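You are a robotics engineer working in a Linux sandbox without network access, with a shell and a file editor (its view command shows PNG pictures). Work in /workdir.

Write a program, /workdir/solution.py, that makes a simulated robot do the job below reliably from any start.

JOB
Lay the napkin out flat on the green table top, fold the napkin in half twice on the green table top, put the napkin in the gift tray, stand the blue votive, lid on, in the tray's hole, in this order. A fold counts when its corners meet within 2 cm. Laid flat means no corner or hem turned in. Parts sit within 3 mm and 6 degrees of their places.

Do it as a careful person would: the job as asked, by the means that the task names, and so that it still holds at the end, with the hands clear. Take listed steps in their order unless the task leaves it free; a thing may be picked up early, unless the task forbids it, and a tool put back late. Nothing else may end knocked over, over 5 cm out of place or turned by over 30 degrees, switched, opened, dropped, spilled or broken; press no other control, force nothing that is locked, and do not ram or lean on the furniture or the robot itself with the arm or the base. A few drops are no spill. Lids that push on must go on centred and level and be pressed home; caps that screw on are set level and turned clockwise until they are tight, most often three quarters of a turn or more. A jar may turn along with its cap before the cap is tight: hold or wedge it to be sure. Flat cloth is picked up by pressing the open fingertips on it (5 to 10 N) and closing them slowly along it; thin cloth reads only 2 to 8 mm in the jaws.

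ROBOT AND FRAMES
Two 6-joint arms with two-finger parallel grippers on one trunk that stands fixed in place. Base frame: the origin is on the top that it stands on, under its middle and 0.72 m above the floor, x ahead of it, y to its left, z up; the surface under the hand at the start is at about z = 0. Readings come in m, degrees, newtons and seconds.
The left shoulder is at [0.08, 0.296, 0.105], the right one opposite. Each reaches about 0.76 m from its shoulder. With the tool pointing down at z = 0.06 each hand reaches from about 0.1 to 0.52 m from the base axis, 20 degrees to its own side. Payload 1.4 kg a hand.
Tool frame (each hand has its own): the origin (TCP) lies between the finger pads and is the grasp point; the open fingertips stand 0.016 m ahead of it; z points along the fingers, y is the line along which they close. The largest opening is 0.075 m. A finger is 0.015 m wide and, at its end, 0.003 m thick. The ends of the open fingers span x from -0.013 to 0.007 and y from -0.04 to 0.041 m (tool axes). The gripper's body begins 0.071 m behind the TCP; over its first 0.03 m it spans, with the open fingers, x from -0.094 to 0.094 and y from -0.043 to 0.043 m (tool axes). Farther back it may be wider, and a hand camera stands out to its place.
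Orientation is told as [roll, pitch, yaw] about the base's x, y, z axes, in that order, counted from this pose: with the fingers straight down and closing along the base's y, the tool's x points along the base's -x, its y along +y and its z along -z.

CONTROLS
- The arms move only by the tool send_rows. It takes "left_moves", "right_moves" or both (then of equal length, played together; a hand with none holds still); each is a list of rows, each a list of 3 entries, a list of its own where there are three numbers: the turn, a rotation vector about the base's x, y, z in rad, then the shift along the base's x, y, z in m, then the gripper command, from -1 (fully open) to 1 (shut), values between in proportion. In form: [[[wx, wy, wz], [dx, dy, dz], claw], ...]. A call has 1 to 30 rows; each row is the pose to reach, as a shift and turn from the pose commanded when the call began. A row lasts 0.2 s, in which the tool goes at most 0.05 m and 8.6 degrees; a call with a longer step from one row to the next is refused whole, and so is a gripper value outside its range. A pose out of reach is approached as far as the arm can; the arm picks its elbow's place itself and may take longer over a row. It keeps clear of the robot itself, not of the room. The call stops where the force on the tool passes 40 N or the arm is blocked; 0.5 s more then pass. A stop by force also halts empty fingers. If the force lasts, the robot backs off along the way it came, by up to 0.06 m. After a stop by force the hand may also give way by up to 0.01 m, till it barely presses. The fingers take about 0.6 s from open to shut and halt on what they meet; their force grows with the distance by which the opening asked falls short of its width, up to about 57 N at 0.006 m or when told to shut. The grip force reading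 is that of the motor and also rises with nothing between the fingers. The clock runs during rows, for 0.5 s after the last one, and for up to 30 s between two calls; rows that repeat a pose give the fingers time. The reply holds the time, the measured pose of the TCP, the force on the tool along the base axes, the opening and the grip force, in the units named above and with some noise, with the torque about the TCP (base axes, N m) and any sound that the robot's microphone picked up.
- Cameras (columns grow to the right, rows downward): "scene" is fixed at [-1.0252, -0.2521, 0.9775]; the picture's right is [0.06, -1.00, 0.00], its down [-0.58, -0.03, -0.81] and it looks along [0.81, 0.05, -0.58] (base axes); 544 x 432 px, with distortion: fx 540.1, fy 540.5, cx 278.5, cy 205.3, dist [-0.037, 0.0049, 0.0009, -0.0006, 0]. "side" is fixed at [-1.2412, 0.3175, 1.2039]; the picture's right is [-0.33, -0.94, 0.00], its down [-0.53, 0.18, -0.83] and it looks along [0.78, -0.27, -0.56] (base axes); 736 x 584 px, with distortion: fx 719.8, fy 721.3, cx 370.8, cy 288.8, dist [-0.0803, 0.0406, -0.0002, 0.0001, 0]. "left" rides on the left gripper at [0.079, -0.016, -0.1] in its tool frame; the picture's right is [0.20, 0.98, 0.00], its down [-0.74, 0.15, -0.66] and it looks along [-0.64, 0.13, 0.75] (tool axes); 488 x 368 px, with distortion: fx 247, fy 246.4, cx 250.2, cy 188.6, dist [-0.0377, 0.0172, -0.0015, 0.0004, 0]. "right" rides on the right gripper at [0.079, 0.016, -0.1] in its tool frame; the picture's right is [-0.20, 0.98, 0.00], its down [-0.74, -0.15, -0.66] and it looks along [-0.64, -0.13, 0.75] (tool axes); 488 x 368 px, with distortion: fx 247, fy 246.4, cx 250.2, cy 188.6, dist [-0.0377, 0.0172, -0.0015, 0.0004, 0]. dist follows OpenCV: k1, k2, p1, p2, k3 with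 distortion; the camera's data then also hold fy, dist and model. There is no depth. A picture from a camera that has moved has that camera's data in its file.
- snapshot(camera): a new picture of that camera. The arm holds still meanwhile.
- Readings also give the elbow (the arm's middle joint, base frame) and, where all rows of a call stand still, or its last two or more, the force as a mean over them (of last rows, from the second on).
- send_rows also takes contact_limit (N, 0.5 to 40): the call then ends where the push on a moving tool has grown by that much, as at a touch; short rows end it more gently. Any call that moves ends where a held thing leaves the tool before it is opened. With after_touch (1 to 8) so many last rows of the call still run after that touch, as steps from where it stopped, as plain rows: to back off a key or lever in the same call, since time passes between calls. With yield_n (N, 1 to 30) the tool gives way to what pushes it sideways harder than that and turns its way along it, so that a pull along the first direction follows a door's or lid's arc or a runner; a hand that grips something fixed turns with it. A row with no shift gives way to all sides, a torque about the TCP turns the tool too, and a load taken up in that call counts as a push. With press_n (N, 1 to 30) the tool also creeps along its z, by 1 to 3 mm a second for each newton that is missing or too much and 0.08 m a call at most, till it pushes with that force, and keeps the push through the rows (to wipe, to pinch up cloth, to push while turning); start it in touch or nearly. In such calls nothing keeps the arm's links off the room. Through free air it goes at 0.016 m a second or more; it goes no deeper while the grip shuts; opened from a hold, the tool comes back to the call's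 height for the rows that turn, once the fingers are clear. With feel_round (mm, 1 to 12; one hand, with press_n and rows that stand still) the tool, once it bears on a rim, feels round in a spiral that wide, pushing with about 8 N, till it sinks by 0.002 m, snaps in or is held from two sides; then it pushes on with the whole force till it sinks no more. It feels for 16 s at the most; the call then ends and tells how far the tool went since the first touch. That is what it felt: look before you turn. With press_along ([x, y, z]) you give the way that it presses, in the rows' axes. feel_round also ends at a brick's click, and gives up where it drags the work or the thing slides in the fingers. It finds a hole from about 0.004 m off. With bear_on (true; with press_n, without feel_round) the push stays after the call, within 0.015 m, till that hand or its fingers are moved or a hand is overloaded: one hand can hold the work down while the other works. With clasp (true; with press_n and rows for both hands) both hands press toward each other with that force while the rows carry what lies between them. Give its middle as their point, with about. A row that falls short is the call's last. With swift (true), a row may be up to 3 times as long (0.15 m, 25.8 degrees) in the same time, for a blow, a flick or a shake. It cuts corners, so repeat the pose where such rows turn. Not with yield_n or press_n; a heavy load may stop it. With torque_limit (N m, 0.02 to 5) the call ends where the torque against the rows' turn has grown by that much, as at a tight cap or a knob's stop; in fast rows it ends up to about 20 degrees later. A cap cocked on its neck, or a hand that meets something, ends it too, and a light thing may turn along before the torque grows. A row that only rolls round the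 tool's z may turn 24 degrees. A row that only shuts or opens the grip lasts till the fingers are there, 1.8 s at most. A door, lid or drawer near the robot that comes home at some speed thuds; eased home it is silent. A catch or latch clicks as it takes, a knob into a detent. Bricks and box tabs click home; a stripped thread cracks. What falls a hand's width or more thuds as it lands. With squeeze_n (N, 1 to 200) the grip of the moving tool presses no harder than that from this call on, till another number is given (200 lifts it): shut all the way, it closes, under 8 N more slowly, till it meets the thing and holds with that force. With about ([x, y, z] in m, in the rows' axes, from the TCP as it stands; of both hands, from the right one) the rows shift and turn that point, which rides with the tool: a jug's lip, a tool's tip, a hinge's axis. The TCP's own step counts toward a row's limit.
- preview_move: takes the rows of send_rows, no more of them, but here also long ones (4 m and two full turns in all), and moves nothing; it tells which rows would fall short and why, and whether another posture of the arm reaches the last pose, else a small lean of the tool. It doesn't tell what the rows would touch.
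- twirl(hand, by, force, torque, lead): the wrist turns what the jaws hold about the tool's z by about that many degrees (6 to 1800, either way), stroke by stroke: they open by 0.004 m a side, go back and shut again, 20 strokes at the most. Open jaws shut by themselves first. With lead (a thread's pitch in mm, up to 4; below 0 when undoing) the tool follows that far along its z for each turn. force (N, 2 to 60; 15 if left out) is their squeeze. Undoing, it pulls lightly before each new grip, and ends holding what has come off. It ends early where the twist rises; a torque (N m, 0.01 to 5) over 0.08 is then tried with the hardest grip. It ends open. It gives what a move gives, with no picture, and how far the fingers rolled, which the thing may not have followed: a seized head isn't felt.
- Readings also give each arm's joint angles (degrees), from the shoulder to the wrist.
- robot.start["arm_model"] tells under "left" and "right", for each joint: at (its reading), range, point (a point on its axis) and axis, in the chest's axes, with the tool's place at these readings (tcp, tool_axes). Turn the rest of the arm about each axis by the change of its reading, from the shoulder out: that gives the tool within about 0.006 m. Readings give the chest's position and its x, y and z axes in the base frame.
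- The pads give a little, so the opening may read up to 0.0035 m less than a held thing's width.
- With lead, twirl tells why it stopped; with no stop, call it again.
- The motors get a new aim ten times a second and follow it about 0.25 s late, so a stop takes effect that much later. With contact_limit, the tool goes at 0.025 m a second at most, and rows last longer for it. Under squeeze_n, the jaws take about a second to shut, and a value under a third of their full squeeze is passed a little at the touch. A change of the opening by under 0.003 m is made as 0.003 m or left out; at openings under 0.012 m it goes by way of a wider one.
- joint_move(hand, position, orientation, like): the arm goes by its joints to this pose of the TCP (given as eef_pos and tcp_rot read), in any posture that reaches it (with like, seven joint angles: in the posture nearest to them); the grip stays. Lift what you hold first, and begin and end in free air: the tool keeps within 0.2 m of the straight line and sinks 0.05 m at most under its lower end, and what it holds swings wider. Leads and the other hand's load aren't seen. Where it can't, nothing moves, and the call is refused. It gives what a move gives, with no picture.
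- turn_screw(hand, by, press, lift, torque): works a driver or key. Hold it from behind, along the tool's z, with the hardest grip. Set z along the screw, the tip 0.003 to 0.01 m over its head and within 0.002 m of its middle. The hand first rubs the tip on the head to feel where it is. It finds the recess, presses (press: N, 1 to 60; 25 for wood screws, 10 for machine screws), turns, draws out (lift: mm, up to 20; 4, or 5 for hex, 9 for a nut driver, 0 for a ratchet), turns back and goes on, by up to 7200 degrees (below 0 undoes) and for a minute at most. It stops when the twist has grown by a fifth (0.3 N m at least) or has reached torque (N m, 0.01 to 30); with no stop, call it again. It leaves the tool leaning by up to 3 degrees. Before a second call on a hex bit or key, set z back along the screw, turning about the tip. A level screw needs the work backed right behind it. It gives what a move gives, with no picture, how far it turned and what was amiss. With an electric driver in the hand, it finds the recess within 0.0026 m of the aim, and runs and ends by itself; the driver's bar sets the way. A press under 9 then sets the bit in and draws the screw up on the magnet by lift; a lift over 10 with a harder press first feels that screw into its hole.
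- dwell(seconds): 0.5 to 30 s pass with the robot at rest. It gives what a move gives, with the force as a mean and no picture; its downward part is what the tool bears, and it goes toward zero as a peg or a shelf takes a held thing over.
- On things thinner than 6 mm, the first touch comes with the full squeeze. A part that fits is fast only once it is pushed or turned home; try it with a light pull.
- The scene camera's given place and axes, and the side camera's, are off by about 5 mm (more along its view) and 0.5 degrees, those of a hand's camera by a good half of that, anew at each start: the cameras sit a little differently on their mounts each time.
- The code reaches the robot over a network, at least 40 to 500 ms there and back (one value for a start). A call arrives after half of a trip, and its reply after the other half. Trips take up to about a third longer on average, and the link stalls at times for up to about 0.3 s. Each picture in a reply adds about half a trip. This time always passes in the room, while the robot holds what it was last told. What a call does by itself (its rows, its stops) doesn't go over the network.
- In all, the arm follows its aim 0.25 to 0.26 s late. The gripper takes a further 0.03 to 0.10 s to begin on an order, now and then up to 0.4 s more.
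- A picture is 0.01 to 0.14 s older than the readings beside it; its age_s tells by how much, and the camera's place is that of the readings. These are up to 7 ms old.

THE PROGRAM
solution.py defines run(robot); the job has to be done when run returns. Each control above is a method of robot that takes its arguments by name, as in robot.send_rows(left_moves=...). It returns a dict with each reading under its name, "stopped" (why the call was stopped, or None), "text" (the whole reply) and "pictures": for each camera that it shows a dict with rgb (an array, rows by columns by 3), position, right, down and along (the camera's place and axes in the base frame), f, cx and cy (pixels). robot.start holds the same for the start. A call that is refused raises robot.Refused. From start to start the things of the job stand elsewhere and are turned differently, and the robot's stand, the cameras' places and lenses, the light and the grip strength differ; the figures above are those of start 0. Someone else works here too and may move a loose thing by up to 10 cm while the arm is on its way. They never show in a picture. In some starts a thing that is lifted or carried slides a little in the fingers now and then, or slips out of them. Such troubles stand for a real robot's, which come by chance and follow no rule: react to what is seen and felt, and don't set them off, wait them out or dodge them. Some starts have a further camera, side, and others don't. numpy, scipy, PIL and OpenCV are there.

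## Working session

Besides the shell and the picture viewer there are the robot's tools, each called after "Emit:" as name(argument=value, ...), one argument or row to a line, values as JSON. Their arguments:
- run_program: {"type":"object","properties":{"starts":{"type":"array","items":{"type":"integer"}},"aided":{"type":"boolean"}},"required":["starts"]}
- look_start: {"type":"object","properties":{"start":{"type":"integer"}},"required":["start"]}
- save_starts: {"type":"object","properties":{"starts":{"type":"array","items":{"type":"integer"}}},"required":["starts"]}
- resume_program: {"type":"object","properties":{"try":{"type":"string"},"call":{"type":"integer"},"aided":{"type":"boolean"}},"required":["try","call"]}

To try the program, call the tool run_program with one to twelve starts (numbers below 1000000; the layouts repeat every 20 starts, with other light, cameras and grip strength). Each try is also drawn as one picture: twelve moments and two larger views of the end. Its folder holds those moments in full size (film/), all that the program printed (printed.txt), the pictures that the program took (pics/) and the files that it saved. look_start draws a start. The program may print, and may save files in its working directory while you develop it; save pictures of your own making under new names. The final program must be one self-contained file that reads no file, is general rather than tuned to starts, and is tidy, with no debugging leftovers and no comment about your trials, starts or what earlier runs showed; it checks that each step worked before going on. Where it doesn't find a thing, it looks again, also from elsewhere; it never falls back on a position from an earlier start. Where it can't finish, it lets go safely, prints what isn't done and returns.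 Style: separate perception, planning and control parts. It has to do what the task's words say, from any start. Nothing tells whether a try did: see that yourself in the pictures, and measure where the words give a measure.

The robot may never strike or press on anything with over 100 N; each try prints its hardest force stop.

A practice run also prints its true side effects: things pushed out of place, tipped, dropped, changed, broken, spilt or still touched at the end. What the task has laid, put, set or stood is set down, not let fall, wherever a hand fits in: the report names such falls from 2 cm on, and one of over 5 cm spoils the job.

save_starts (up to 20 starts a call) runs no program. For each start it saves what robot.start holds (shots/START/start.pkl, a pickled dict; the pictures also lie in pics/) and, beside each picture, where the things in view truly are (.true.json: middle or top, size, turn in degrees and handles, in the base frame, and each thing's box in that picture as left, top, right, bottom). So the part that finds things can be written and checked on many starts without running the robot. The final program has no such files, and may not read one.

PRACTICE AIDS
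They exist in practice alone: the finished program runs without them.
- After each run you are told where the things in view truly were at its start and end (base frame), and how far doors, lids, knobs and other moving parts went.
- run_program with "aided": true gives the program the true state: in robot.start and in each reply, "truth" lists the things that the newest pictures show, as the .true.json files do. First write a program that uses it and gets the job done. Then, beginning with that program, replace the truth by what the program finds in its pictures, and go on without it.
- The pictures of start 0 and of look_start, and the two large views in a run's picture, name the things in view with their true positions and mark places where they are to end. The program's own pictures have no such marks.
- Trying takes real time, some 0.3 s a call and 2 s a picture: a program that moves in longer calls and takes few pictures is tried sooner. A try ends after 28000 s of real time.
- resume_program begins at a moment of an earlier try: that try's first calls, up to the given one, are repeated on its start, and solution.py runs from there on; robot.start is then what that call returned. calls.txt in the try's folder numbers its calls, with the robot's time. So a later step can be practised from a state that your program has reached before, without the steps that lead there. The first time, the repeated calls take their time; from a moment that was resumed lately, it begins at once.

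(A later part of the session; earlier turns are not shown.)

```bash
cd /workdir && cat src/a_head.py && cat src/b_kin.py
```

```text
import itertools

import cv2
import numpy as np
from scipy import ndimage
from scipy.spatial.distance import cdist
from scipy.spatial.transform import Rotation

HANDS = ("left", "right")
OTHER = {"left": "right", "right": "left"}
SIGN = {"left": 1, "right": -1}
JOINTS = [0, 1, 3, 4, 5, 6]        # the readings list one more joint, which is fixed
TOOL_DOWN = np.diag([-1.0, 1.0, -1.0])
UP = np.array([0.0, 0.0, 1.0])
TIP = np.array([-0.002, 0.0, 0.016])   # middle of the fingertips, tool frame
FINGER_WIDTH = 0.015
FULL_OPENING = 0.075


class Unfinished(Exception):
    """A step of the job could not be done."""


def turn(vector):
    return Rotation.from_rotvec(vector).as_matrix()


def turn_vector(matrix):
    return Rotation.from_matrix(matrix).as_rotvec()


def unit(v):
    v = np.asarray(v, float)
    return v / (np.linalg.norm(v) + 1e-12)


def heading(angle):
    return np.array([np.cos(angle), np.sin(angle)])


def bearing(v):
    return float(np.arctan2(v[1], v[0]))


def left_of(v):
    return np.array([-v[1], v[0]])


def crossing(a, along_a, b, along_b):
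    return a + along_a * np.linalg.solve(np.c_[along_a, along_b], b - a)[0]


def wrap(angle, period=2 * np.pi):
    return (angle + period / 2) % period - period / 2


def at_height(xy, z):
    return np.array([xy[0], xy[1], z], float)


def tool_axes(yaw, lean=(0.0, 0.0)):
    """Fingers down, turned by yaw, then leant so that they point toward `lean` (its length in rad)."""
    return turn([lean[1], -lean[0], 0.0]) @ turn(UP * yaw) @ TOOL_DOWN


def yaw_of(axes):
    """The yaw of the tool once its lean is taken out."""
    tilt = unit(np.cross(-UP, axes[:, 2])) * np.arccos(np.clip(-axes[2, 2], -1, 1))
    return bearing(-(turn(-tilt) @ axes)[:, 0])


def claw_for(opening):
    return float(np.clip(1.0 - 2.0 * opening / FULL_OPENING, -1.0, 1.0))


def tip_over(xy, z, axes):
    """Where the middle of the fingertips is when their lowest part is above `xy` at height z."""
    return at_height(xy, z) + axes[:, 0] * np.clip(axes[2, 0] / 0.2, -1, 1) * FINGER_WIDTH / 2


class Pose:
    """Where a thing's underside is and how the thing is turned; `fit` is the share of its outline that was seen there."""

    def __init__(self, place, axes=np.eye(3), fit=0.0):
        self.place, self.axes, self.fit = np.array(place, float), axes, fit

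    def at(self, points):
        return self.place + np.asarray(points) @ self.axes.T

    def within(self, frame):
        return Pose(frame.axes.T @ (self.place - frame.place), frame.axes.T @ self.axes, self.fit)

    def carried_by(self, frame):
        return Pose(frame.at(self.place), frame.axes @ self.axes, self.fit)

    @property
    def tilt(self):
        return float(np.arccos(np.clip(self.axes[2, 2], -1, 1)))
class Chain:
    """Kinematics of one arm, and the balls that stand for its links. Joint angles may be stacks."""

    # centre (tool frame) and radius: fingers, their rails, the gripper's body and the camera
    HAND_BALLS = np.array([
        [0.002, 0.024, -0.022, 0.022], [0.002, -0.024, -0.022, 0.022],
        [-0.022, 0.042, -0.055, 0.027], [-0.022, -0.042, -0.055, 0.027],
        [-0.078, 0.041, -0.064, 0.019], [-0.078, -0.041, -0.064, 0.019],
        [-0.054, 0.000, -0.093, 0.039], [0.080, 0.0, -0.106, 0.027], [0.030, 0.0, -0.115, 0.017]])

    def __init__(self, model, chest):
        self.rest = np.radians(np.array(model["at"])[JOINTS])
        limits = np.radians(np.array(model["range"])[JOINTS])
        self.low, self.high = limits[:, 0], limits[:, 1]
        self.points = np.array(model["point"])[JOINTS] + chest
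        axes = np.array(model["axis"])[JOINTS]
        self.axes = axes / np.linalg.norm(axes, axis=1, keepdims=True)
        self.skew = np.array([np.cross(np.eye(3), a) for a in self.axes])
        self.skew2 = self.skew @ self.skew
        self.tcp = np.array(model["tcp"]) + chest
        u, _, vt = np.linalg.svd(np.array(model["tool_axes"]).T)
        self.tool = u @ vt
        self.foot = self.points[0][:2]
        self.sense = np.sign(self.axes[0, 2])        # the two arms count their turns in opposite ways
        shoulder, elbow, wrist, motor, roll = self.points[1:]
        outward = unit(self.axes[4] * (self.axes[4] @ (motor - roll)))
        balls = [(shoulder + (elbow - shoulder) * s, 0.042, 1) for s in (0.25, 0.45, 0.7)]
        balls += [(elbow, 0.055, 1)] + [(elbow + (wrist - elbow) * s, 0.045, 2) for s in (0.35, 0.7)]
        balls += [(wrist, 0.05, 2), (motor + 0.025 * outward, 0.041, 3), (roll, 0.038, 4)]
        balls += [(self.tcp + self.tool @ b[:3], b[3], 5) for b in self.HAND_BALLS]
        self.ball_centre, self.ball_radius, self.ball_link = (np.array(column) for column in zip(*balls))
        self.ball_finger = np.isin(np.arange(len(balls)), len(balls) - len(self.HAND_BALLS) + np.arange(2))

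    def frames(self, q):
        """The turn and shift of each link from where it is at the model's readings."""
        change = (q - self.rest)[..., None, None]
        spins = np.eye(3) + np.sin(change) * self.skew + (1 - np.cos(change)) * self.skew2
        slides = self.points[:, :, None] - spins @ self.points[:, :, None]
        turns, shifts = spins.copy(), slides.copy()
        for i in range(1, 6):
            shifts[..., i, :, :] = shifts[..., i - 1, :, :] + turns[..., i - 1, :, :] @ slides[..., i, :, :]
            turns[..., i, :, :] = turns[..., i - 1, :, :] @ spins[..., i, :, :]
        return turns, shifts[..., 0]

    def pose(self, q):
        turns, shifts = self.frames(q)
        return turns[..., 5, :, :] @ self.tcp + shifts[..., 5, :], turns[..., 5, :, :] @ self.tool

    def state(self, q, base=0.0):
        """TCP, tool axes, a point and the direction of each joint's axis, and the balls' centres."""
        turns, shifts = self.frames(q)
        shifts = shifts + base
        points = (turns @ self.points[:, :, None])[..., 0] + shifts
        axes = (turns @ self.axes[:, :, None])[..., 0]
        balls = (turns[..., self.ball_link, :, :] @ self.ball_centre[:, :, None])[..., 0] + shifts[..., self.ball_link, :]
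        hand = turns[..., 5, :, :]
        return hand @ self.tcp + shifts[..., 5, :], hand @ self.tool, points, axes, balls


class Room:
    """What the links must keep off: the table, the wall with its sill, the mast and the arms' feet."""

    SILL_DEPTH, WALL_GAP = 0.058, 0.012
    MAST_FOOT_RADIUS = 0.05

    def __init__(self, table_back, feet):
        self.table_back = table_back
        posts = [([0.014, 0.0, 0.03], [-0.19, 0.0, 0.56], 0.03), (np.zeros(3), UP * 0.008, self.MAST_FOOT_RADIUS)]
        posts += [(at_height(f, 0.0), at_height(f, 0.1), 0.06) for f in feet]
        self.roots, self.tops, self.radii = (np.array(column, float) for column in zip(*posts))
        self.margins = np.r_[0.003, 0.008, [0.016] * len(posts)]

    def gaps(self, centres, read_centres):
        """Room left between each centre and each obstacle, and the direction that leads away from it.
        The robot keeps off its own parts by where its motors read the centres to be."""
        span, offset = self.tops - self.roots, read_centres[..., None, :] - self.roots
        offset = offset - span * np.clip(np.sum(offset * span, -1) / np.sum(span * span, -1), 0, 1)[..., None]
        length = np.linalg.norm(offset, axis=-1)
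        rise = np.clip((centres[..., 2] - 0.075) / 0.07, 0, 1)        # under the sill there is room up to the wall
        depth = self.WALL_GAP + (self.SILL_DEPTH - self.WALL_GAP) * rise * rise * (3 - 2 * rise)
        slope = (self.SILL_DEPTH - self.WALL_GAP) * 6 * rise * (1 - rise) / 0.07
        planes = np.stack([centres[..., 2], self.table_back - depth - centres[..., 0]], -1)
        normals = np.stack([np.broadcast_to(UP, centres.shape), [-1.0, 0.0, 0.0] - slope[..., None] * UP], -2)
        return (np.concatenate([planes, length - self.radii], -1) - self.margins,
                np.concatenate([normals, offset / length[..., None]], -2))


class Arm:
    """One arm in true joint angles: the motors' readings plus the calibrated offsets."""

    LIMIT_MARGIN = np.radians(2.0)
    OWN_MARGIN, NEIGHBOUR_MARGIN = 0.016, 0.012

    def __init__(self, model, chest):
        self.chain = Chain(model, chest)
        self.offset, self.base = np.zeros(6), np.zeros(3)
        self.room = None

    def limits(self):
        """The joints' ranges, less the postures that are stretched out or folded back."""
        low = np.maximum(self.chain.low + self.LIMIT_MARGIN, np.radians([-180, -42, 32, -180, 15, -180]))
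        high = np.minimum(self.chain.high - self.LIMIT_MARGIN, np.radians([180, 180, 165, 180, 165, 180]))
        return low + self.offset, high + self.offset

    def read_pose(self, q):
        return self.chain.pose(q - self.offset)

    def tip(self, q):
        position, axes = self.chain.pose(q)
        return position + self.base + axes @ TIP, axes

    def balls(self, q):
        """The balls' centres as the motors read them."""
        return self.chain.state(q - self.offset)[4]

    def facing(self, xy):
        """The yaw at which the hand faces away from its own foot."""
        return bearing(np.asarray(xy[:2]) - self.chain.foot)

    def easy_axes(self, point, yaw):
        """Tool axes at that yaw, leant away from the foot as far as the wrist needs at that place."""
        outward, outreach = heading(self.facing(point)), np.linalg.norm(point[:2] - self.chain.foot)
        lean = outward * np.clip(2.6 * (point[2] - 0.14) + 2.4 * max(outreach - 0.36, 0.0), 0.0, 1.3)
        lean[0] = max(lean[0], min(5.0 * (point[0] - self.room.table_back + 0.21), 1.0))
        return tool_axes(yaw, lean)

    def guess(self, point):
        return np.r_[self.chain.sense * self.facing(point), np.radians([15.0, 95.0, 70.0, 90.0, 0.0])]

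    def _gaps(self, q, true_balls, neighbour):
        """For the balls from the forearm on: room left to each obstacle, and the way out."""
        chain, balls = self.chain, self.balls(q)
        moving, upper = chain.ball_link >= 2, chain.ball_link == 1
        centres, radii = balls[..., moving, :], chain.ball_radius[moving, None]
        gaps, away = self.room.gaps(true_balls[..., moving, :], centres)
        gaps[..., chain.ball_finger[moving], 0] = 1.0        # the fingers may touch the table
        own_reach = np.where(chain.ball_link[moving, None] == 5, chain.ball_radius[upper] + self.OWN_MARGIN, -1.0)
        obstacles = [(balls[..., None, upper, :], own_reach)]
        if neighbour is not None:
            obstacles.append((neighbour[..., None, :, :], chain.ball_radius + self.NEIGHBOUR_MARGIN))
        for others, reach in obstacles:
            apart = centres[..., None, :] - others
            length = np.linalg.norm(apart, axis=-1)
            gaps = np.concatenate([gaps, length - reach], -1)
            away = np.concatenate([away, apart / length[..., None]], -2)
        return gaps - radii, away

    def clearance(self, q, neighbour):
        """The least room that each posture leaves; `neighbour` holds the other arm's balls."""
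        _, _, points, _, balls = self.chain.state(q, self.base)
        facing = self.chain.sense * q[..., 0]
        outreach = (points[..., 5, :2] - self.chain.foot) * np.stack([np.cos(facing), np.sin(facing)], -1)
        return np.minimum(self._gaps(q, balls, neighbour)[0].min((-1, -2)), outreach.sum(-1) - 0.06)

    def room_beside(self, q, neighbour):
        """The room between this arm's links and the other arm's balls."""
        apart = np.linalg.norm(self.balls(q)[..., None, :] - neighbour[..., None, :, :], axis=-1)
        return (apart - self.chain.ball_radius[:, None] - self.chain.ball_radius).min((-1, -2))

    def reach(self, point, axes):
        """Joint angles for a stack of tool axes with the fingertips at `point` (one, or a stack), and which of them do it."""
        low, high = self.limits()
        q = np.tile(self.guess(np.reshape(point, (-1, 3)).mean(0)), (len(axes), 1))
        q[:, 5] = wrap(q[0, 0] - self.chain.sense * np.arctan2(-axes[:, 0, 1], axes[:, 1, 1]))
        for _ in range(14):
            q = np.clip(q, low, high)
            position, tool, points, spins, _ = self.chain.state(q, self.base)
            tip = position + tool @ TIP
            error = np.c_[point - tip, 0.2 * turn_vector(axes @ np.swapaxes(tool, 1, 2))]
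            slopes = np.concatenate([np.cross(spins, tip[:, None] - points), 0.2 * spins], -1)
            step = np.linalg.solve(slopes @ np.swapaxes(slopes, 1, 2) + 1e-5 * np.eye(6), slopes @ error[..., None])[..., 0]
            q = q + step * np.minimum(1.0, 0.5 / (np.abs(step).max(1, keepdims=True) + 1e-12))
        return np.clip(q, low, high), np.linalg.norm(error, axis=1) < 0.001

    def follow(self, point, wanted, q, neighbour, stiff=1.0):
        """Joint angles near q that put the fingertips at `point`, with the tool as near to `wanted` as
        limits and obstacles allow. Returns them with the miss in metres."""
        chain, (low, high) = self.chain, self.limits()
        moving, weight = np.nonzero(chain.ball_link >= 2)[0], 0.006 * stiff

        def linearise(q):
            position, axes, points, spins, balls = chain.state(q, self.base)
            tip = position + axes @ TIP
            gaps, away = self._gaps(q, balls, neighbour)
            near = np.nonzero(gaps < 0.03)
            ball = moving[near[0]]
            pushes = np.sum(np.cross(spins, balls[ball, None] - points) * away[near][:, None], -1)
            pushes *= np.arange(6) <= chain.ball_link[ball, None]
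            error = np.r_[point - tip, weight * turn_vector(wanted @ axes.T)]
            slopes = np.vstack([np.cross(spins, tip - points).T, weight * spins.T])
            gaps = np.r_[0.5 * gaps[near], 3 * (q - low), 3 * (high - q)]
            pushes = np.vstack([0.5 * pushes, 3 * np.eye(6), -3 * np.eye(6)])
            return error @ error + np.sum(np.minimum(gaps, 0) ** 2), error, slopes, gaps, pushes

        damping, state = 2e-6, linearise(q)
        for _ in range(40):
            cost, error, slopes, gaps, pushes = state
            active = gaps < 0
            for _ in range(6):
                J = np.vstack([slopes, pushes[active]])
                step = np.linalg.solve(J.T @ J + damping * np.eye(6), J.T @ np.r_[error, -gaps[active]])
                before, active = active, gaps + pushes @ step < 0
                if np.array_equal(before, active):
                    break
            size = np.abs(step).max()
            step *= min(1.0, 0.15 / (size + 1e-12))
            trial = linearise(q + step)
            if trial[0] < cost:
                q, state, damping = q + step, trial, max(damping / 3, 2e-6)
            else:
                damping *= 8
            if size < 5e-4:
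                break
        return q, float(np.linalg.norm(state[1][:3]) - 2 * min(state[3].min(), 0.0))

    def route(self, start, goal, neighbour, floor, berth):
        """Postures through which straight moves of the joints lead to `goal`, clear of everything, with the
        fingers above `floor` and the other arm `berth` away; None if none are found."""
        def room(q):
            tip, axes = self.tip(q)
            return np.stack([self.clearance(q, None), self.room_beside(q, neighbour) - berth,
                             tip[..., 2] - 0.04 * np.abs(axes[..., 2, 1]) - floor], -1)

        def clear(a, b, samples):
            share = np.linspace(0, 1, samples + 2)[1:-1, None, None]
            allowed = np.minimum(room(a), 0) * (1 - share) + np.minimum(room(b), 0) * share - 0.003
            return np.all(room(a + (b - a) * share) > allowed, axis=(0, 2))

        def length(a, b):
            return np.linalg.norm((b - a) * [1.3, 1.0, 1.0, 0.8, 0.8, 0.6], axis=-1)

        if clear(start[None], goal[None], 30)[0]:
            return [goal]
        random = np.random.default_rng(0)
        for spread in (0.25, 0.45, 0.8):
            vias = start + (goal - start) * random.uniform(0, 1, (400, 1)) + random.normal(0, spread, (400, 6))
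            vias = np.clip(vias, *self.limits())
            vias = vias[room(vias).min(1) > 0.005]
            vias = vias[np.argsort(length(start, vias) + length(vias, goal))][:150]
            if not len(vias):
                continue
            first, last = vias[clear(start[None], vias, 12)], vias[clear(vias, goal[None], 12)]
            pairs = sorted(((a, b) for a in first[:15] for b in last[:15]),
                           key=lambda p: length(start, p[0]) + length(*p) + length(p[1], goal))
            for a, b in pairs[:60]:
                if clear(np.array([start, a, b]), np.array([a, b, goal]), 30).all():
                    return [a, b, goal]
        return None
```

```bash
cd /workdir && cat lib/x.py lib/exp.py lib/fake.py; cat /tmp/w/plan.py
```

```text
"""helpers for single experiments"""
from exp import *
def nap(e,cam='scene'):
    e.picture(cam);T=e.nap();P=np.array(T['own_corners']);log('TRUTH',e.tag,e.motion.reply['clock'],T['lies_open'],(1000*P).round().astype(int).tolist());return P
def drag(J,strokes,force=3,yaws=None):
    m,H=J.motion,J.hands
    for h,(a,b) in strokes.items():
        p=at_height(a,.05);arm=m.arms[h];ax=arm.easy_axes(p,arm.facing(p) if yaws is None else yaws[h])
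        q,_=arm.follow(p+UP*.04,ax,arm.reach(p,ax[None])[0][0],m.balls(OTHER[h]));m.travel({h:q},0.0,floor=.06)
    m.go({h:Move(at_height(a,.014)) for h,(a,b) in strokes.items()},speed=.12)
    H.touch_down({h:a for h,(a,b) in strokes.items()})
    H.press({h:[Move(at_height(b,m.aim(h)[0][2]))] for h,(a,b) in strokes.items()},force)
    for h in strokes:say(m,h,'dragged')
    m.go({h:Move(m.aim(h)[0]+UP*.06) for h in strokes},speed=.12)
def view(J,tag,h,c,r):
    J.eyes.tag=tag;J.eyes.look({h:disc_points(c,r)});T=J.eyes.nap();P=np.array(T['own_corners']);log('TRUTH',tag,J.motion.reply['clock'],T['lies_open'],(1000*P).round().astype(int).tolist());return P
def grip_at(J,h,hold,yaw):
    g=Grips(J.motion.arms[h],hold,np.array([yaw]),None);return g.q[0]
def corner_hold(P,i,margin=.01):
    inw=unit(unit(P[(i+1)%4]-P[i])+unit(P[(i-1)%4]-P[i]));return Hold(P[i],bearing(inw),0,margin)
def shot(J,tag,*hs):
    J.eyes.tag=tag
    for h in hs:J.eyes.picture(h)
    T=J.eyes.nap();P=np.array(T['own_corners']);log('TRUTH',tag,J.motion.reply['clock'],T['lies_open'],(1000*P).round().astype(int).tolist());J.eyes.tag='close';return P
def post(J,h,p,ax):
    q,ok=J.motion.arms[h].reach(at_height(p,.004),ax[None]);assert ok[0],(h,p);return q[0]
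def iron(J,h,corner,inw,yaw,depth=.05,force=3):
    m,H=J.motion,J.hands;a=corner+depth*heading(inw);ax=tool_axes(yaw);q=post(J,h,a,ax)
    above,_=m.arms[h].follow(at_height(a,.08),ax,q,m.balls(OTHER[h]));m.travel({h:above},0.0,floor=.07)
    m.go({h:Move(at_height(a,.012),ax)},speed=.12);H.touch_down({h:a});z=m.aim(h)[0][2]
    H.press({h:[Move(at_height(a-s*.0375*heading(inw),z),opening=.075*s) for s in(.33,.66,1)]},force);say(m,h,'ironed')
    m.go({h:Move(m.aim(h)[0]+UP*.08)},speed=.15)
def mid_pinch(J,pts,axs,opening=.036,force=6):
    m,H=J.motion,J.hands
    for h in pts:
        q=post(J,h,pts[h],axs[h]);above,miss=m.arms[h].follow(at_height(pts[h],.08),axs[h],q,m.balls(OTHER[h]));m.travel({h:above},opening,floor=.07)
    m.go({h:Move(at_height(pts[h],.014),axs[h]) for h in pts},speed=.12)
    for h in pts:H.touch_down({h:pts[h]})
    H.press({h:[Move(opening=opening/2),Move(opening=0)] for h in pts},force)
    for h in pts:say(m,h,'pinched')

def both_views(J,tag,c=(.215,0),r=.16):
    J.eyes.tag=tag;J.eyes.look({h:np.array([[c[0]+a*r,c[1]+SIGN[h]*b*r,0] for a,b in[(-1,0),(-1,.5),(-1,1),(-.5,1),(0,1),(.5,1),(1,1),(1,.5),(1,0),(0,.3)]]) for h in HANDS})
    T=J.eyes.nap();P=np.array(T['own_corners']);log('TRUTH',tag,J.motion.reply['clock'],T['lies_open'],(1000*P).round().astype(int).tolist(),(1000*np.linalg.norm(P-np.roll(P,1,0),axis=1)).round());J.eyes.tag='close';return P
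def press(J,moves,force,settle=5,**o):
    m=J.motion;paths,_=m.plan(moves,least_rows=3)
    return m.play({h:[(m.aimed_joints(h),m.opening[h])]*settle+p for h,p in paths.items()},rest=1,press_n=force,press_along=[0,0,-1],**o)
def pinch2(J,starts,ends,axs,opening=.036,force=6,**o):
    m=J.motion;qs={}
    for h in starts:
        qs[h],_=m.arms[h].follow(at_height(starts[h],.07),axs[h],post(J,h,starts[h],axs[h]),None)
    m.travel(qs,opening,floor=.06)
    m.go({h:[Move(tip_over(starts[h],.02,axs[h]),axs[h]),Move(tip_over(starts[h],.006,axs[h]))] for h in starts},speed=.12,least_rows=2)
    for h in starts:say(m,h,'down')
    press(J,{h:[Move(m.aim(h)[0]+at_height(ends[h]-starts[h],0)*s,opening=opening*(1-s)) for s in(.5,1)] for h in starts},force,**o)
    for h in starts:say(m,h,'pinched')
def lean_axes(yaw,apart,toward):
    """lean `apart` about the closing axis, then lean toward"""
    return turn([toward[1],-toward[0],0.])@turn(yaw*UP)@TOOL_DOWN@turn([0,apart,0])
def fold1(J,P,bias=.003):
    m=J.motion
    a,b=(P[1]+P[2])/2,(P[0]+P[3])/2;d=unit(a-b);line=bearing(d);near=heading(line+np.pi/2)
    pts={L:a-.018*d+bias*near,Rr:b+.018*d+bias*near};yaws={L:line-np.pi,Rr:line};AP=-.2
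    pinch2(J,pts,pts,{h:lean_axes(yaws[h],AP,(0,0)) for h in HANDS})
    t={h:m.tip(h)[0] for h in HANDS};c0=(t[L]+t[Rr])[:2]/2;half=np.linalg.norm(t[L]-t[Rr])/2+.003
    def at(c,z,sw=0,lean=0):
        return {h:Move(at_height(c+SIGN[h]*half*heading(line+sw),z),lean_axes(yaws[h]+sw,AP,heading(line+sw-np.pi/2)*lean)) for h in HANDS}
    def thru(*st,**o):return m.go({h:[s[h] for s in st] for h in HANDS},**o)
    sw=R(90)-line;X=lambda x:np.array([x,0.])
    thru(at(c0,.1),at(X(.25),.165,sw,.3),at(X(.335),.16,sw,.6),speed=.15,rest=2);shot(J,'top',L)
    thru(at(X(.30),.125,sw,.6),at(X(.175),.025,sw,.3),at(X(.15),.012,sw,0),speed=.15)
    return half
def fold2(J,c,yaw=0,bias=.007,op=.06):
    m=J.motion;c=np.array(c)+[0,bias]
    pinch2(J,{Rr:c},{Rr:c},{Rr:tool_axes(yaw)},opening=op)
def tighten(J,hs):
    m=J.motion
    for _ in range(3):
        weak=[h for h in hs if m.reading(h,'gripper_force')<35]
        if not weak:break
        m.play({h:[(m.aimed_joints(h),o) for o in(.00375,0,0)] for h in weak})
        for h in weak:say(m,h,'tightened')
def box_of(J,v,c):
    M=ClothMap(c,.25,J.eyes.open_table);M.add(v);b,f=M.rectangle();log('box',(1000*b).round().tolist(),round(f,2),(1000*np.linalg.norm(b-np.roll(b,1,0),axis=1)).round());return b
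import os
def variant(name):
    n=0
    while True:
        try: os.makedirs(f'/workdir/data/var/{name}/{n}');log('VARIANT',n);return n
        except FileExistsError: n+=1
def pair_at(c,line,half,z,apart,tilt=0,yawoff=None):
    """hands on a line through c; left at the + end. tilt: fingers point to the right of the line"""
    out={}
    for h in HANDS:
        g=lambda v:v[h] if isinstance(v,dict) else v
        yaw=line-(np.pi if h==L else 0)+(g(yawoff) if yawoff else 0)
        out[h]=Move(at_height(np.asarray(c)+SIGN[h]*half*heading(line),z),lean_axes(yaw,-g(apart),heading(line-np.pi/2)*g(tilt)))
    return out
def thru(m,*st,**o):
    r=m.go({h:[s[h] for s in st] for h in HANDS},**o)
    if r:log('thru',r)
def report(m,tag,want=None):
    log(tag,'room %.3f'%m.arms[L].room_beside(m.aimed_joints(L),m.balls(Rr)),*[f"{h[0]} {m.aim(h)[0]} z{m.aim(h)[1][:,2]} q{np.degrees(m.aimed_joints(h)).round().astype(int)} dev{np.degrees(np.linalg.norm(turn_vector(want[h].axes@m.aim(h)[1].T))).round() if want else ''}" for h in HANDS])
def at_pt(m,h,p,yaw,extra=(0,0)):
    """easy axes plus an extra lean"""
    p=np.array(p,float);ax=m.arms[h].easy_axes(p,yaw);return Move(p,turn([extra[1],-extra[0],0.])@ax)
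def unpinch(J,shifts,opening=.05,force=3):
    m=J.motion
    press(J,{h:[Move(m.aim(h)[0]+at_height(d,0)*opening/2*s,opening=opening*s) for s in(.4,.7,1)] for h,d in shifts.items()},force)
    m.go({h:Move(m.aim(h)[0]+UP*.05) for h in shifts},speed=.15)
def tight2(J,h,fake=False):
    m=J.motion
    for k in range(3):
        if fake or m.reading(h,'opening')<.004:return True
        o=m.reading(h,'opening')+.003+.003*k
        m.go({h:[Move(m.aim(h)[0]+UP*.001,opening=o),Move(opening=0)]},least_rows=2);say(m,h,'tightened')
    return m.reading(h,'opening')<.004
"""development wrappers: logging of every step"""
from dev import *
import dev
L,Rr=HANDS
class Spy:
    def __init__(s,rb): s.rb=rb;s.start=rb.start;s.Refused=rb.Refused;s.n=0
    def __getattr__(s,k):
        f=getattr(s.rb,k)
        def g(**o):
            r=f(**o);s.n+=1
            st=r.get('stopped');short=[l for l in r.get('text','').split('\n') if 'short' in l or 'keep' in l or 'sound' in l.lower()]
            if (st and 'contact_limit' not in o) or short: log('   !',k,r.get('clock'),(st or '')[:160],[x[:200] for x in short])
            return r
        return g
def wrapm(obj,name,after,before=None):
    f=getattr(obj,name)
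    def g(*a,**k):
        if before:before(*a,**k)
        r=f(*a,**k)
        if after:after(r,*a,**k)
        return r
    setattr(obj,name,g)
def mm(x):return (1000*np.asarray(x)).round().astype(int).tolist()
def spread_of(P): return round(1000*cdist(P[:,:2],P[:,:2]).max())
def fold_gaps(P):
    d=np.linalg.norm(P[:,:2]-np.roll(P,-1,0)[:,:2],axis=1);return mm(d[::2] if d[::2].sum()<d[1::2].sum() else d[1::2])
def setup(robot,resume=None):
    st=robot.start;spy=Spy(robot);m=Motion(spy,MODEL)
    if st['clock']>0:
        K=pickle.load(open(f'/workdir/runs/{resume}/calib.pkl','rb'))
        for h in HANDS:
            o=m.reply[h+'_opening'];m.opening[h]=0 if o<.012 else o
        e=DevEyes.__new__(DevEyes);e.motion=m;e.shots=[];e.tag='';e.truth=st.get('truth');e.tints,room,e.calibration=K
        e.cameras=e.calibration.cameras;e.room=Room(room.table_back,[a.chain.foot for a in m.arms.values()])
        for h,a in e.calibration.arms.items():m.arms[h].offset,m.arms[h].base,m.arms[h].room=a.offset,a.base,e.room
        e.calibration.arms=m.arms
    else: e=DevEyes(m,st)
    J=Job(m,e);H=J.hands;P=J.parts;n=[0];clock=lambda:f"t{m.reply['clock']:.0f} #{spy.n}";K={};J.K=K;J.clock=clock
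    def tr(r,c):
        for t in e.truth or []:
            if 'centre' in t:K[t['name'][-3:]]=t
    wrapm(e,'picture',tr)
    def pre(*a,**k): e.tag=f's{n[0]}';n[0]+=1
    def sv(M,*a,**k):
        pickle.dump((e.tints,e.room,e.calibration),open('calib.pkl','wb'));T=K.get('kin');cs=M.corners();out=[]
        for c in cs:
            t='-'
            if T:
                Q=np.array(T['own_corners']);G=c.eye+(Q-c.eye)*((c.eye[2]-.001)/(c.eye[2]-Q[:,2:]));d=np.linalg.norm(G[:,:2]-c.point,axis=1)
                if d.min()<.012:t=int(d.argmin())
            if c.score>.2 or t!='-':out.append(f"{c.score:.2f}{'W' if c.hem else 'O'}{c.hemmed_side}:{t}")
        box=M.quadrangle()
        log('SURVEY',e.tag,clock(),'views',len(M.views),'area %.2f'%(M.area/SIDE**2),mm(np.linalg.norm(box-np.roll(box,-1,0),axis=1)),T and T['lies_open'],*out)
        if T:Q=np.array(T['own_corners']);log('    true',mm(Q),mm(np.linalg.norm(Q-np.roll(Q,-1,0),axis=1)),spread_of(Q))
        e.tag='close'
    wrapm(J,'survey',sv,pre)
    def pl(r,ps,*a):
        for h,p in ps.items():log('   pinch',h[0],clock(),mm(p.place),'lean %.0f yaw %.0f'%(np.degrees(np.arcsin(p.axes[2,0])),np.degrees(yaw_of(p.axes))),'tip',mm(m.tip(h)[0]),m.reply[h+'_opening'],'OK' if r else 'FAIL')
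    wrapm(H,'pinch',pl)
    wrapm(H,'pinch_layers',lambda r,h,p,*a:log('   layers',clock(),mm(p.place),'tip',mm(m.tip(h)[0]),m.reply[h+'_opening'],m.reply[h+'_gripper_force'],r))
    wrapm(H,'look_again',lambda r,h,*a:r or log('   moved',h));wrapm(H,'hover',lambda r,ps:r or log('   no hover'))
    def sp(s,*a):
        log('SPREAD',''.join('C' if x.corner else 'p' for x in s.holds),'promise %.2f width %.3f-%.3f trail %.0f cost %.2f'%(s.promise,s.width,s.widest,s.lay.trail,s.carry.cost),
            [mm(x.point) for x in s.holds],'askew',[round(np.degrees(wrap(yaw_of(s.carry.take[h].axes)+np.pi/2-x.line,np.pi))) for h,x in zip(s.lay.hands,s.holds)])
    wrapm(H,'spread',lambda r,*a:r or log(' spread FAILED',clock()),sp)
    wrapm(H,'streak',lambda r,*a:log(' streak done',r,clock()),lambda h,*a:log('STREAK',h))
    wrapm(H,'fold',lambda r,*a:log(' fold done',r,clock()),lambda *a:log('FOLD',clock()))
    wrapm(H,'deliver',lambda r,*a:log(' deliver done',r,clock()),lambda *a:log('DELIVER',clock()))
    wrapm(H,'through',lambda r,st,**k:r or 'contact_limit' in k or log('   through failed',m.reply['left_opening'],m.reply['right_opening'],mm(m.tip(L)[0]),mm(m.tip(Rr)[0])))
    def gl(r,goals,*a,**k):
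        if r and 'contact_limit' not in k:log('   go:',r[:60],{h[0]:mm(m.aim(h)[0]) for h in goals})
        if k.get('contact_limit')==7:log('   stretch',bool(r),mm(m.tip(L)[0]-m.tip(Rr)[0]),m.reply['left_force'],m.reply['right_force'])
    wrapm(m,'go',gl);wrapm(m,'travel',lambda r,h,*a,**k:r and log('   travel:',list(h),r[:60]))
    def st(tag,r=None):log('  ',tag,clock(),r,'tip',mm(m.tip(Rr)[0]),m.reply['right_opening'],*[f"{k} {mm(K[k]['centre'])} {K[k]['tilt']}" for k in('lid','dle') if k in K])
    wrapm(P,'search',lambda r,name,*a:st('found '+name,mm(r[0].place)),lambda name,*a:setattr(e,'tag','find'+name[0]))
    wrapm(P,'take',lambda r,*a:st('took',r and mm(r.place)),lambda *a:setattr(e,'tag','take'))
    wrapm(P,'carry',lambda r,*a:r or st('carry failed'))
    wrapm(P,'lower',lambda r,*a:st('lowered',(mm(r[0].place),None if r[1] is None else mm(r[1]))),lambda *a:setattr(e,'tag','lower'))
    wrapm(P,'seat',lambda r,h,held,place,*a:st('seated',(r,mm(P.height(h,held)-place[2]))),lambda *a:setattr(e,'tag','seat'))
    wrapm(P,'set_back',lambda r,*a:st('set back'))
    return J
"""kinematic stand-in for the robot: checks rows and returns saved pictures"""
from dev import *
class Fake:
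    class Refused(Exception):pass
    def __init__(s,n=0):
        s.start=pickle.load(open(f'/workdir/shots/{n}/start.pkl','rb'));s.m=Motion(s,MODEL);s.r=slim(s.start);s.q={h:s.m.read_joints(h) for h in HANDS};s.worst=1
        s.cams={h:HandCamera(View(s.start['pictures'][h]),*s.m.arms[h].chain.pose(s.q[h])) for h in HANDS}
        for a in s.m.arms.values():a.room=Room(3,[])if 0 else Room(3,[np.array([5,5.])])
    def send_rows(s,left_moves=None,right_moves=None,**o):
        for h,rows in(('left',left_moves),('right',right_moves)):
            if not rows:continue
            a=s.m.arms[h];p0,r0=a.chain.pose(s.q[h]);pp,pr=p0,r0;assert len(rows)<=30
            for w,d,c in rows:
                p,r=p0+d,turn(w)@r0;k=3 if o.get('swift') else 1;assert np.linalg.norm(p-pp)<.05*k and np.linalg.norm(turn_vector(r@pr.T))<R(8.6)*k;pp,pr=p,r
                for _ in range(8):
                    pos,ax,pts,sp,_b=a.chain.state(s.q[h]);J=np.vstack([np.cross(sp,pos-pts).T,sp.T]);s.q[h]=s.q[h]+np.linalg.lstsq(J,np.r_[p-pos,turn_vector(r@ax.T)],rcond=1e-3)[0]
                if 'contact_limit' in o and a.tip(s.q[h])[0][2]<.003:break
            s.r[h+'_eef_pos']=list(a.chain.pose(s.q[h])[0]);s.r[h+'_joint angles']=list(np.insert(np.degrees(s.q[h]),2,0));s.r[h+'_opening']=max((1-c)/2*.075,.0015)
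        s.r['clock']=round(s.r['clock']+.2*len(left_moves or right_moves)+.7,1);s.r['stopped']='touch' if 'contact_limit' in o else None
        return dict(s.r)
    def snapshot(s,camera):
        p=dict(s.start['pictures'][camera])
        if camera in HANDS:
            pos,ax=s.m.arms[camera].chain.pose(s.q[camera]);c=s.cams[camera];p['position']=pos+ax@c.place;p['right'],p['down'],p['along']=c.axes@ax.T
            v=View(p);u=np.dstack(np.meshgrid(np.arange(488.),np.arange(368.)));P=v.on_level(u.reshape(-1,2)).reshape(368,488,3)
            img=np.zeros((368,488,3),np.uint8)+np.uint8([150,140,135]);img[(P[...,0]>-.052)&(P[...,0]<.446)&(P[...,1]>-1.005)&(P[...,1]<.366)]=[140,158,138]
            cen,ang=s.napkin;Q=(P[...,:2]-cen)@np.array([heading(ang),heading(ang+np.pi/2)]).T+.15;ins=np.all((Q>0)&(Q<.3),-1)
            img[ins]=[200,105,80];img[ins&(Q[...,0]%.0375<.0094)]=[225,205,190];p['rgb']=cv2.GaussianBlur(img,(0,0),.8)
        return dict(pictures={camera:p})
    napkin=(np.array([.207,0]),.0)
def verbose(m):
    old=m.go
    def go(goals,speed=.18,least_rows=1,**o):
        P,miss=m.plan(goals,speed,least_rows)
        if miss>.004:
            print('MISS',round(miss,3))
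            for i in range(0,len(next(iter(P.values()))) if miss>.012 else 0,3):
                print('  ',*[f"{h[0]} {m.arms[h].tip(P[h][i][0])[0]} {np.degrees(P[h][i][0]).round()} {m.arms[h].clearance(P[h][i][0],m.arms[OTHER[h]].balls(P[OTHER[h]][i][0]) if OTHER[h] in P else m.balls(OTHER[h])):.3f}" for h in P])
        return old(goals,speed,least_rows,**o)
    m.go=go
"""plans on saved surveys, played on the kinematic fake"""
import sys;sys.path.insert(0,'/workdir/lib')
import os;os.chdir('/tmp/w')
from x import *
from fake import *
from cview import FE
def fresh(n=0):
    F=Fake(n);J=setup(F);verbose(J.motion);J.eyes.calibration.fit=lambda:None;J.eyes.calibration.KEPT=999;J.eyes.room.table_back=.448
    for a in J.motion.arms.values():a.offset*=0;a.base*=0
    J.hands.look_again=lambda *a:True
    return J
def maps(run):
    S=load_shots(run);tags=[]
    for s in S:
        if s['tag'] not in tags and s['tag'][:1]=='s' and s['tag'][1:].isdigit():tags.append(s['tag'])
    for t in tags:
        M=ClothMap([.2,0],.4,FE.open_table)
        for s in S:
            if s['tag']==t and s['cam']!='scene':M.add(view_of(s))
        yield t,M
if __name__=='__main__':
    open('log.txt','w')
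    for run in sys.argv[1:]:
        for t,M in maps(run):
            J=fresh();t0=time.time();sp=best_spread(M,J.motion.arms,[]);log('==',run,t,'area %.2f'%(M.area/SIDE**2),'plan %.1fs'%(time.time()-t0))
            if sp:J.hands.spread(sp,M)
            else:log('none')
    print(''.join(l for l in open('log.txt') if 'OK' not in l))
```

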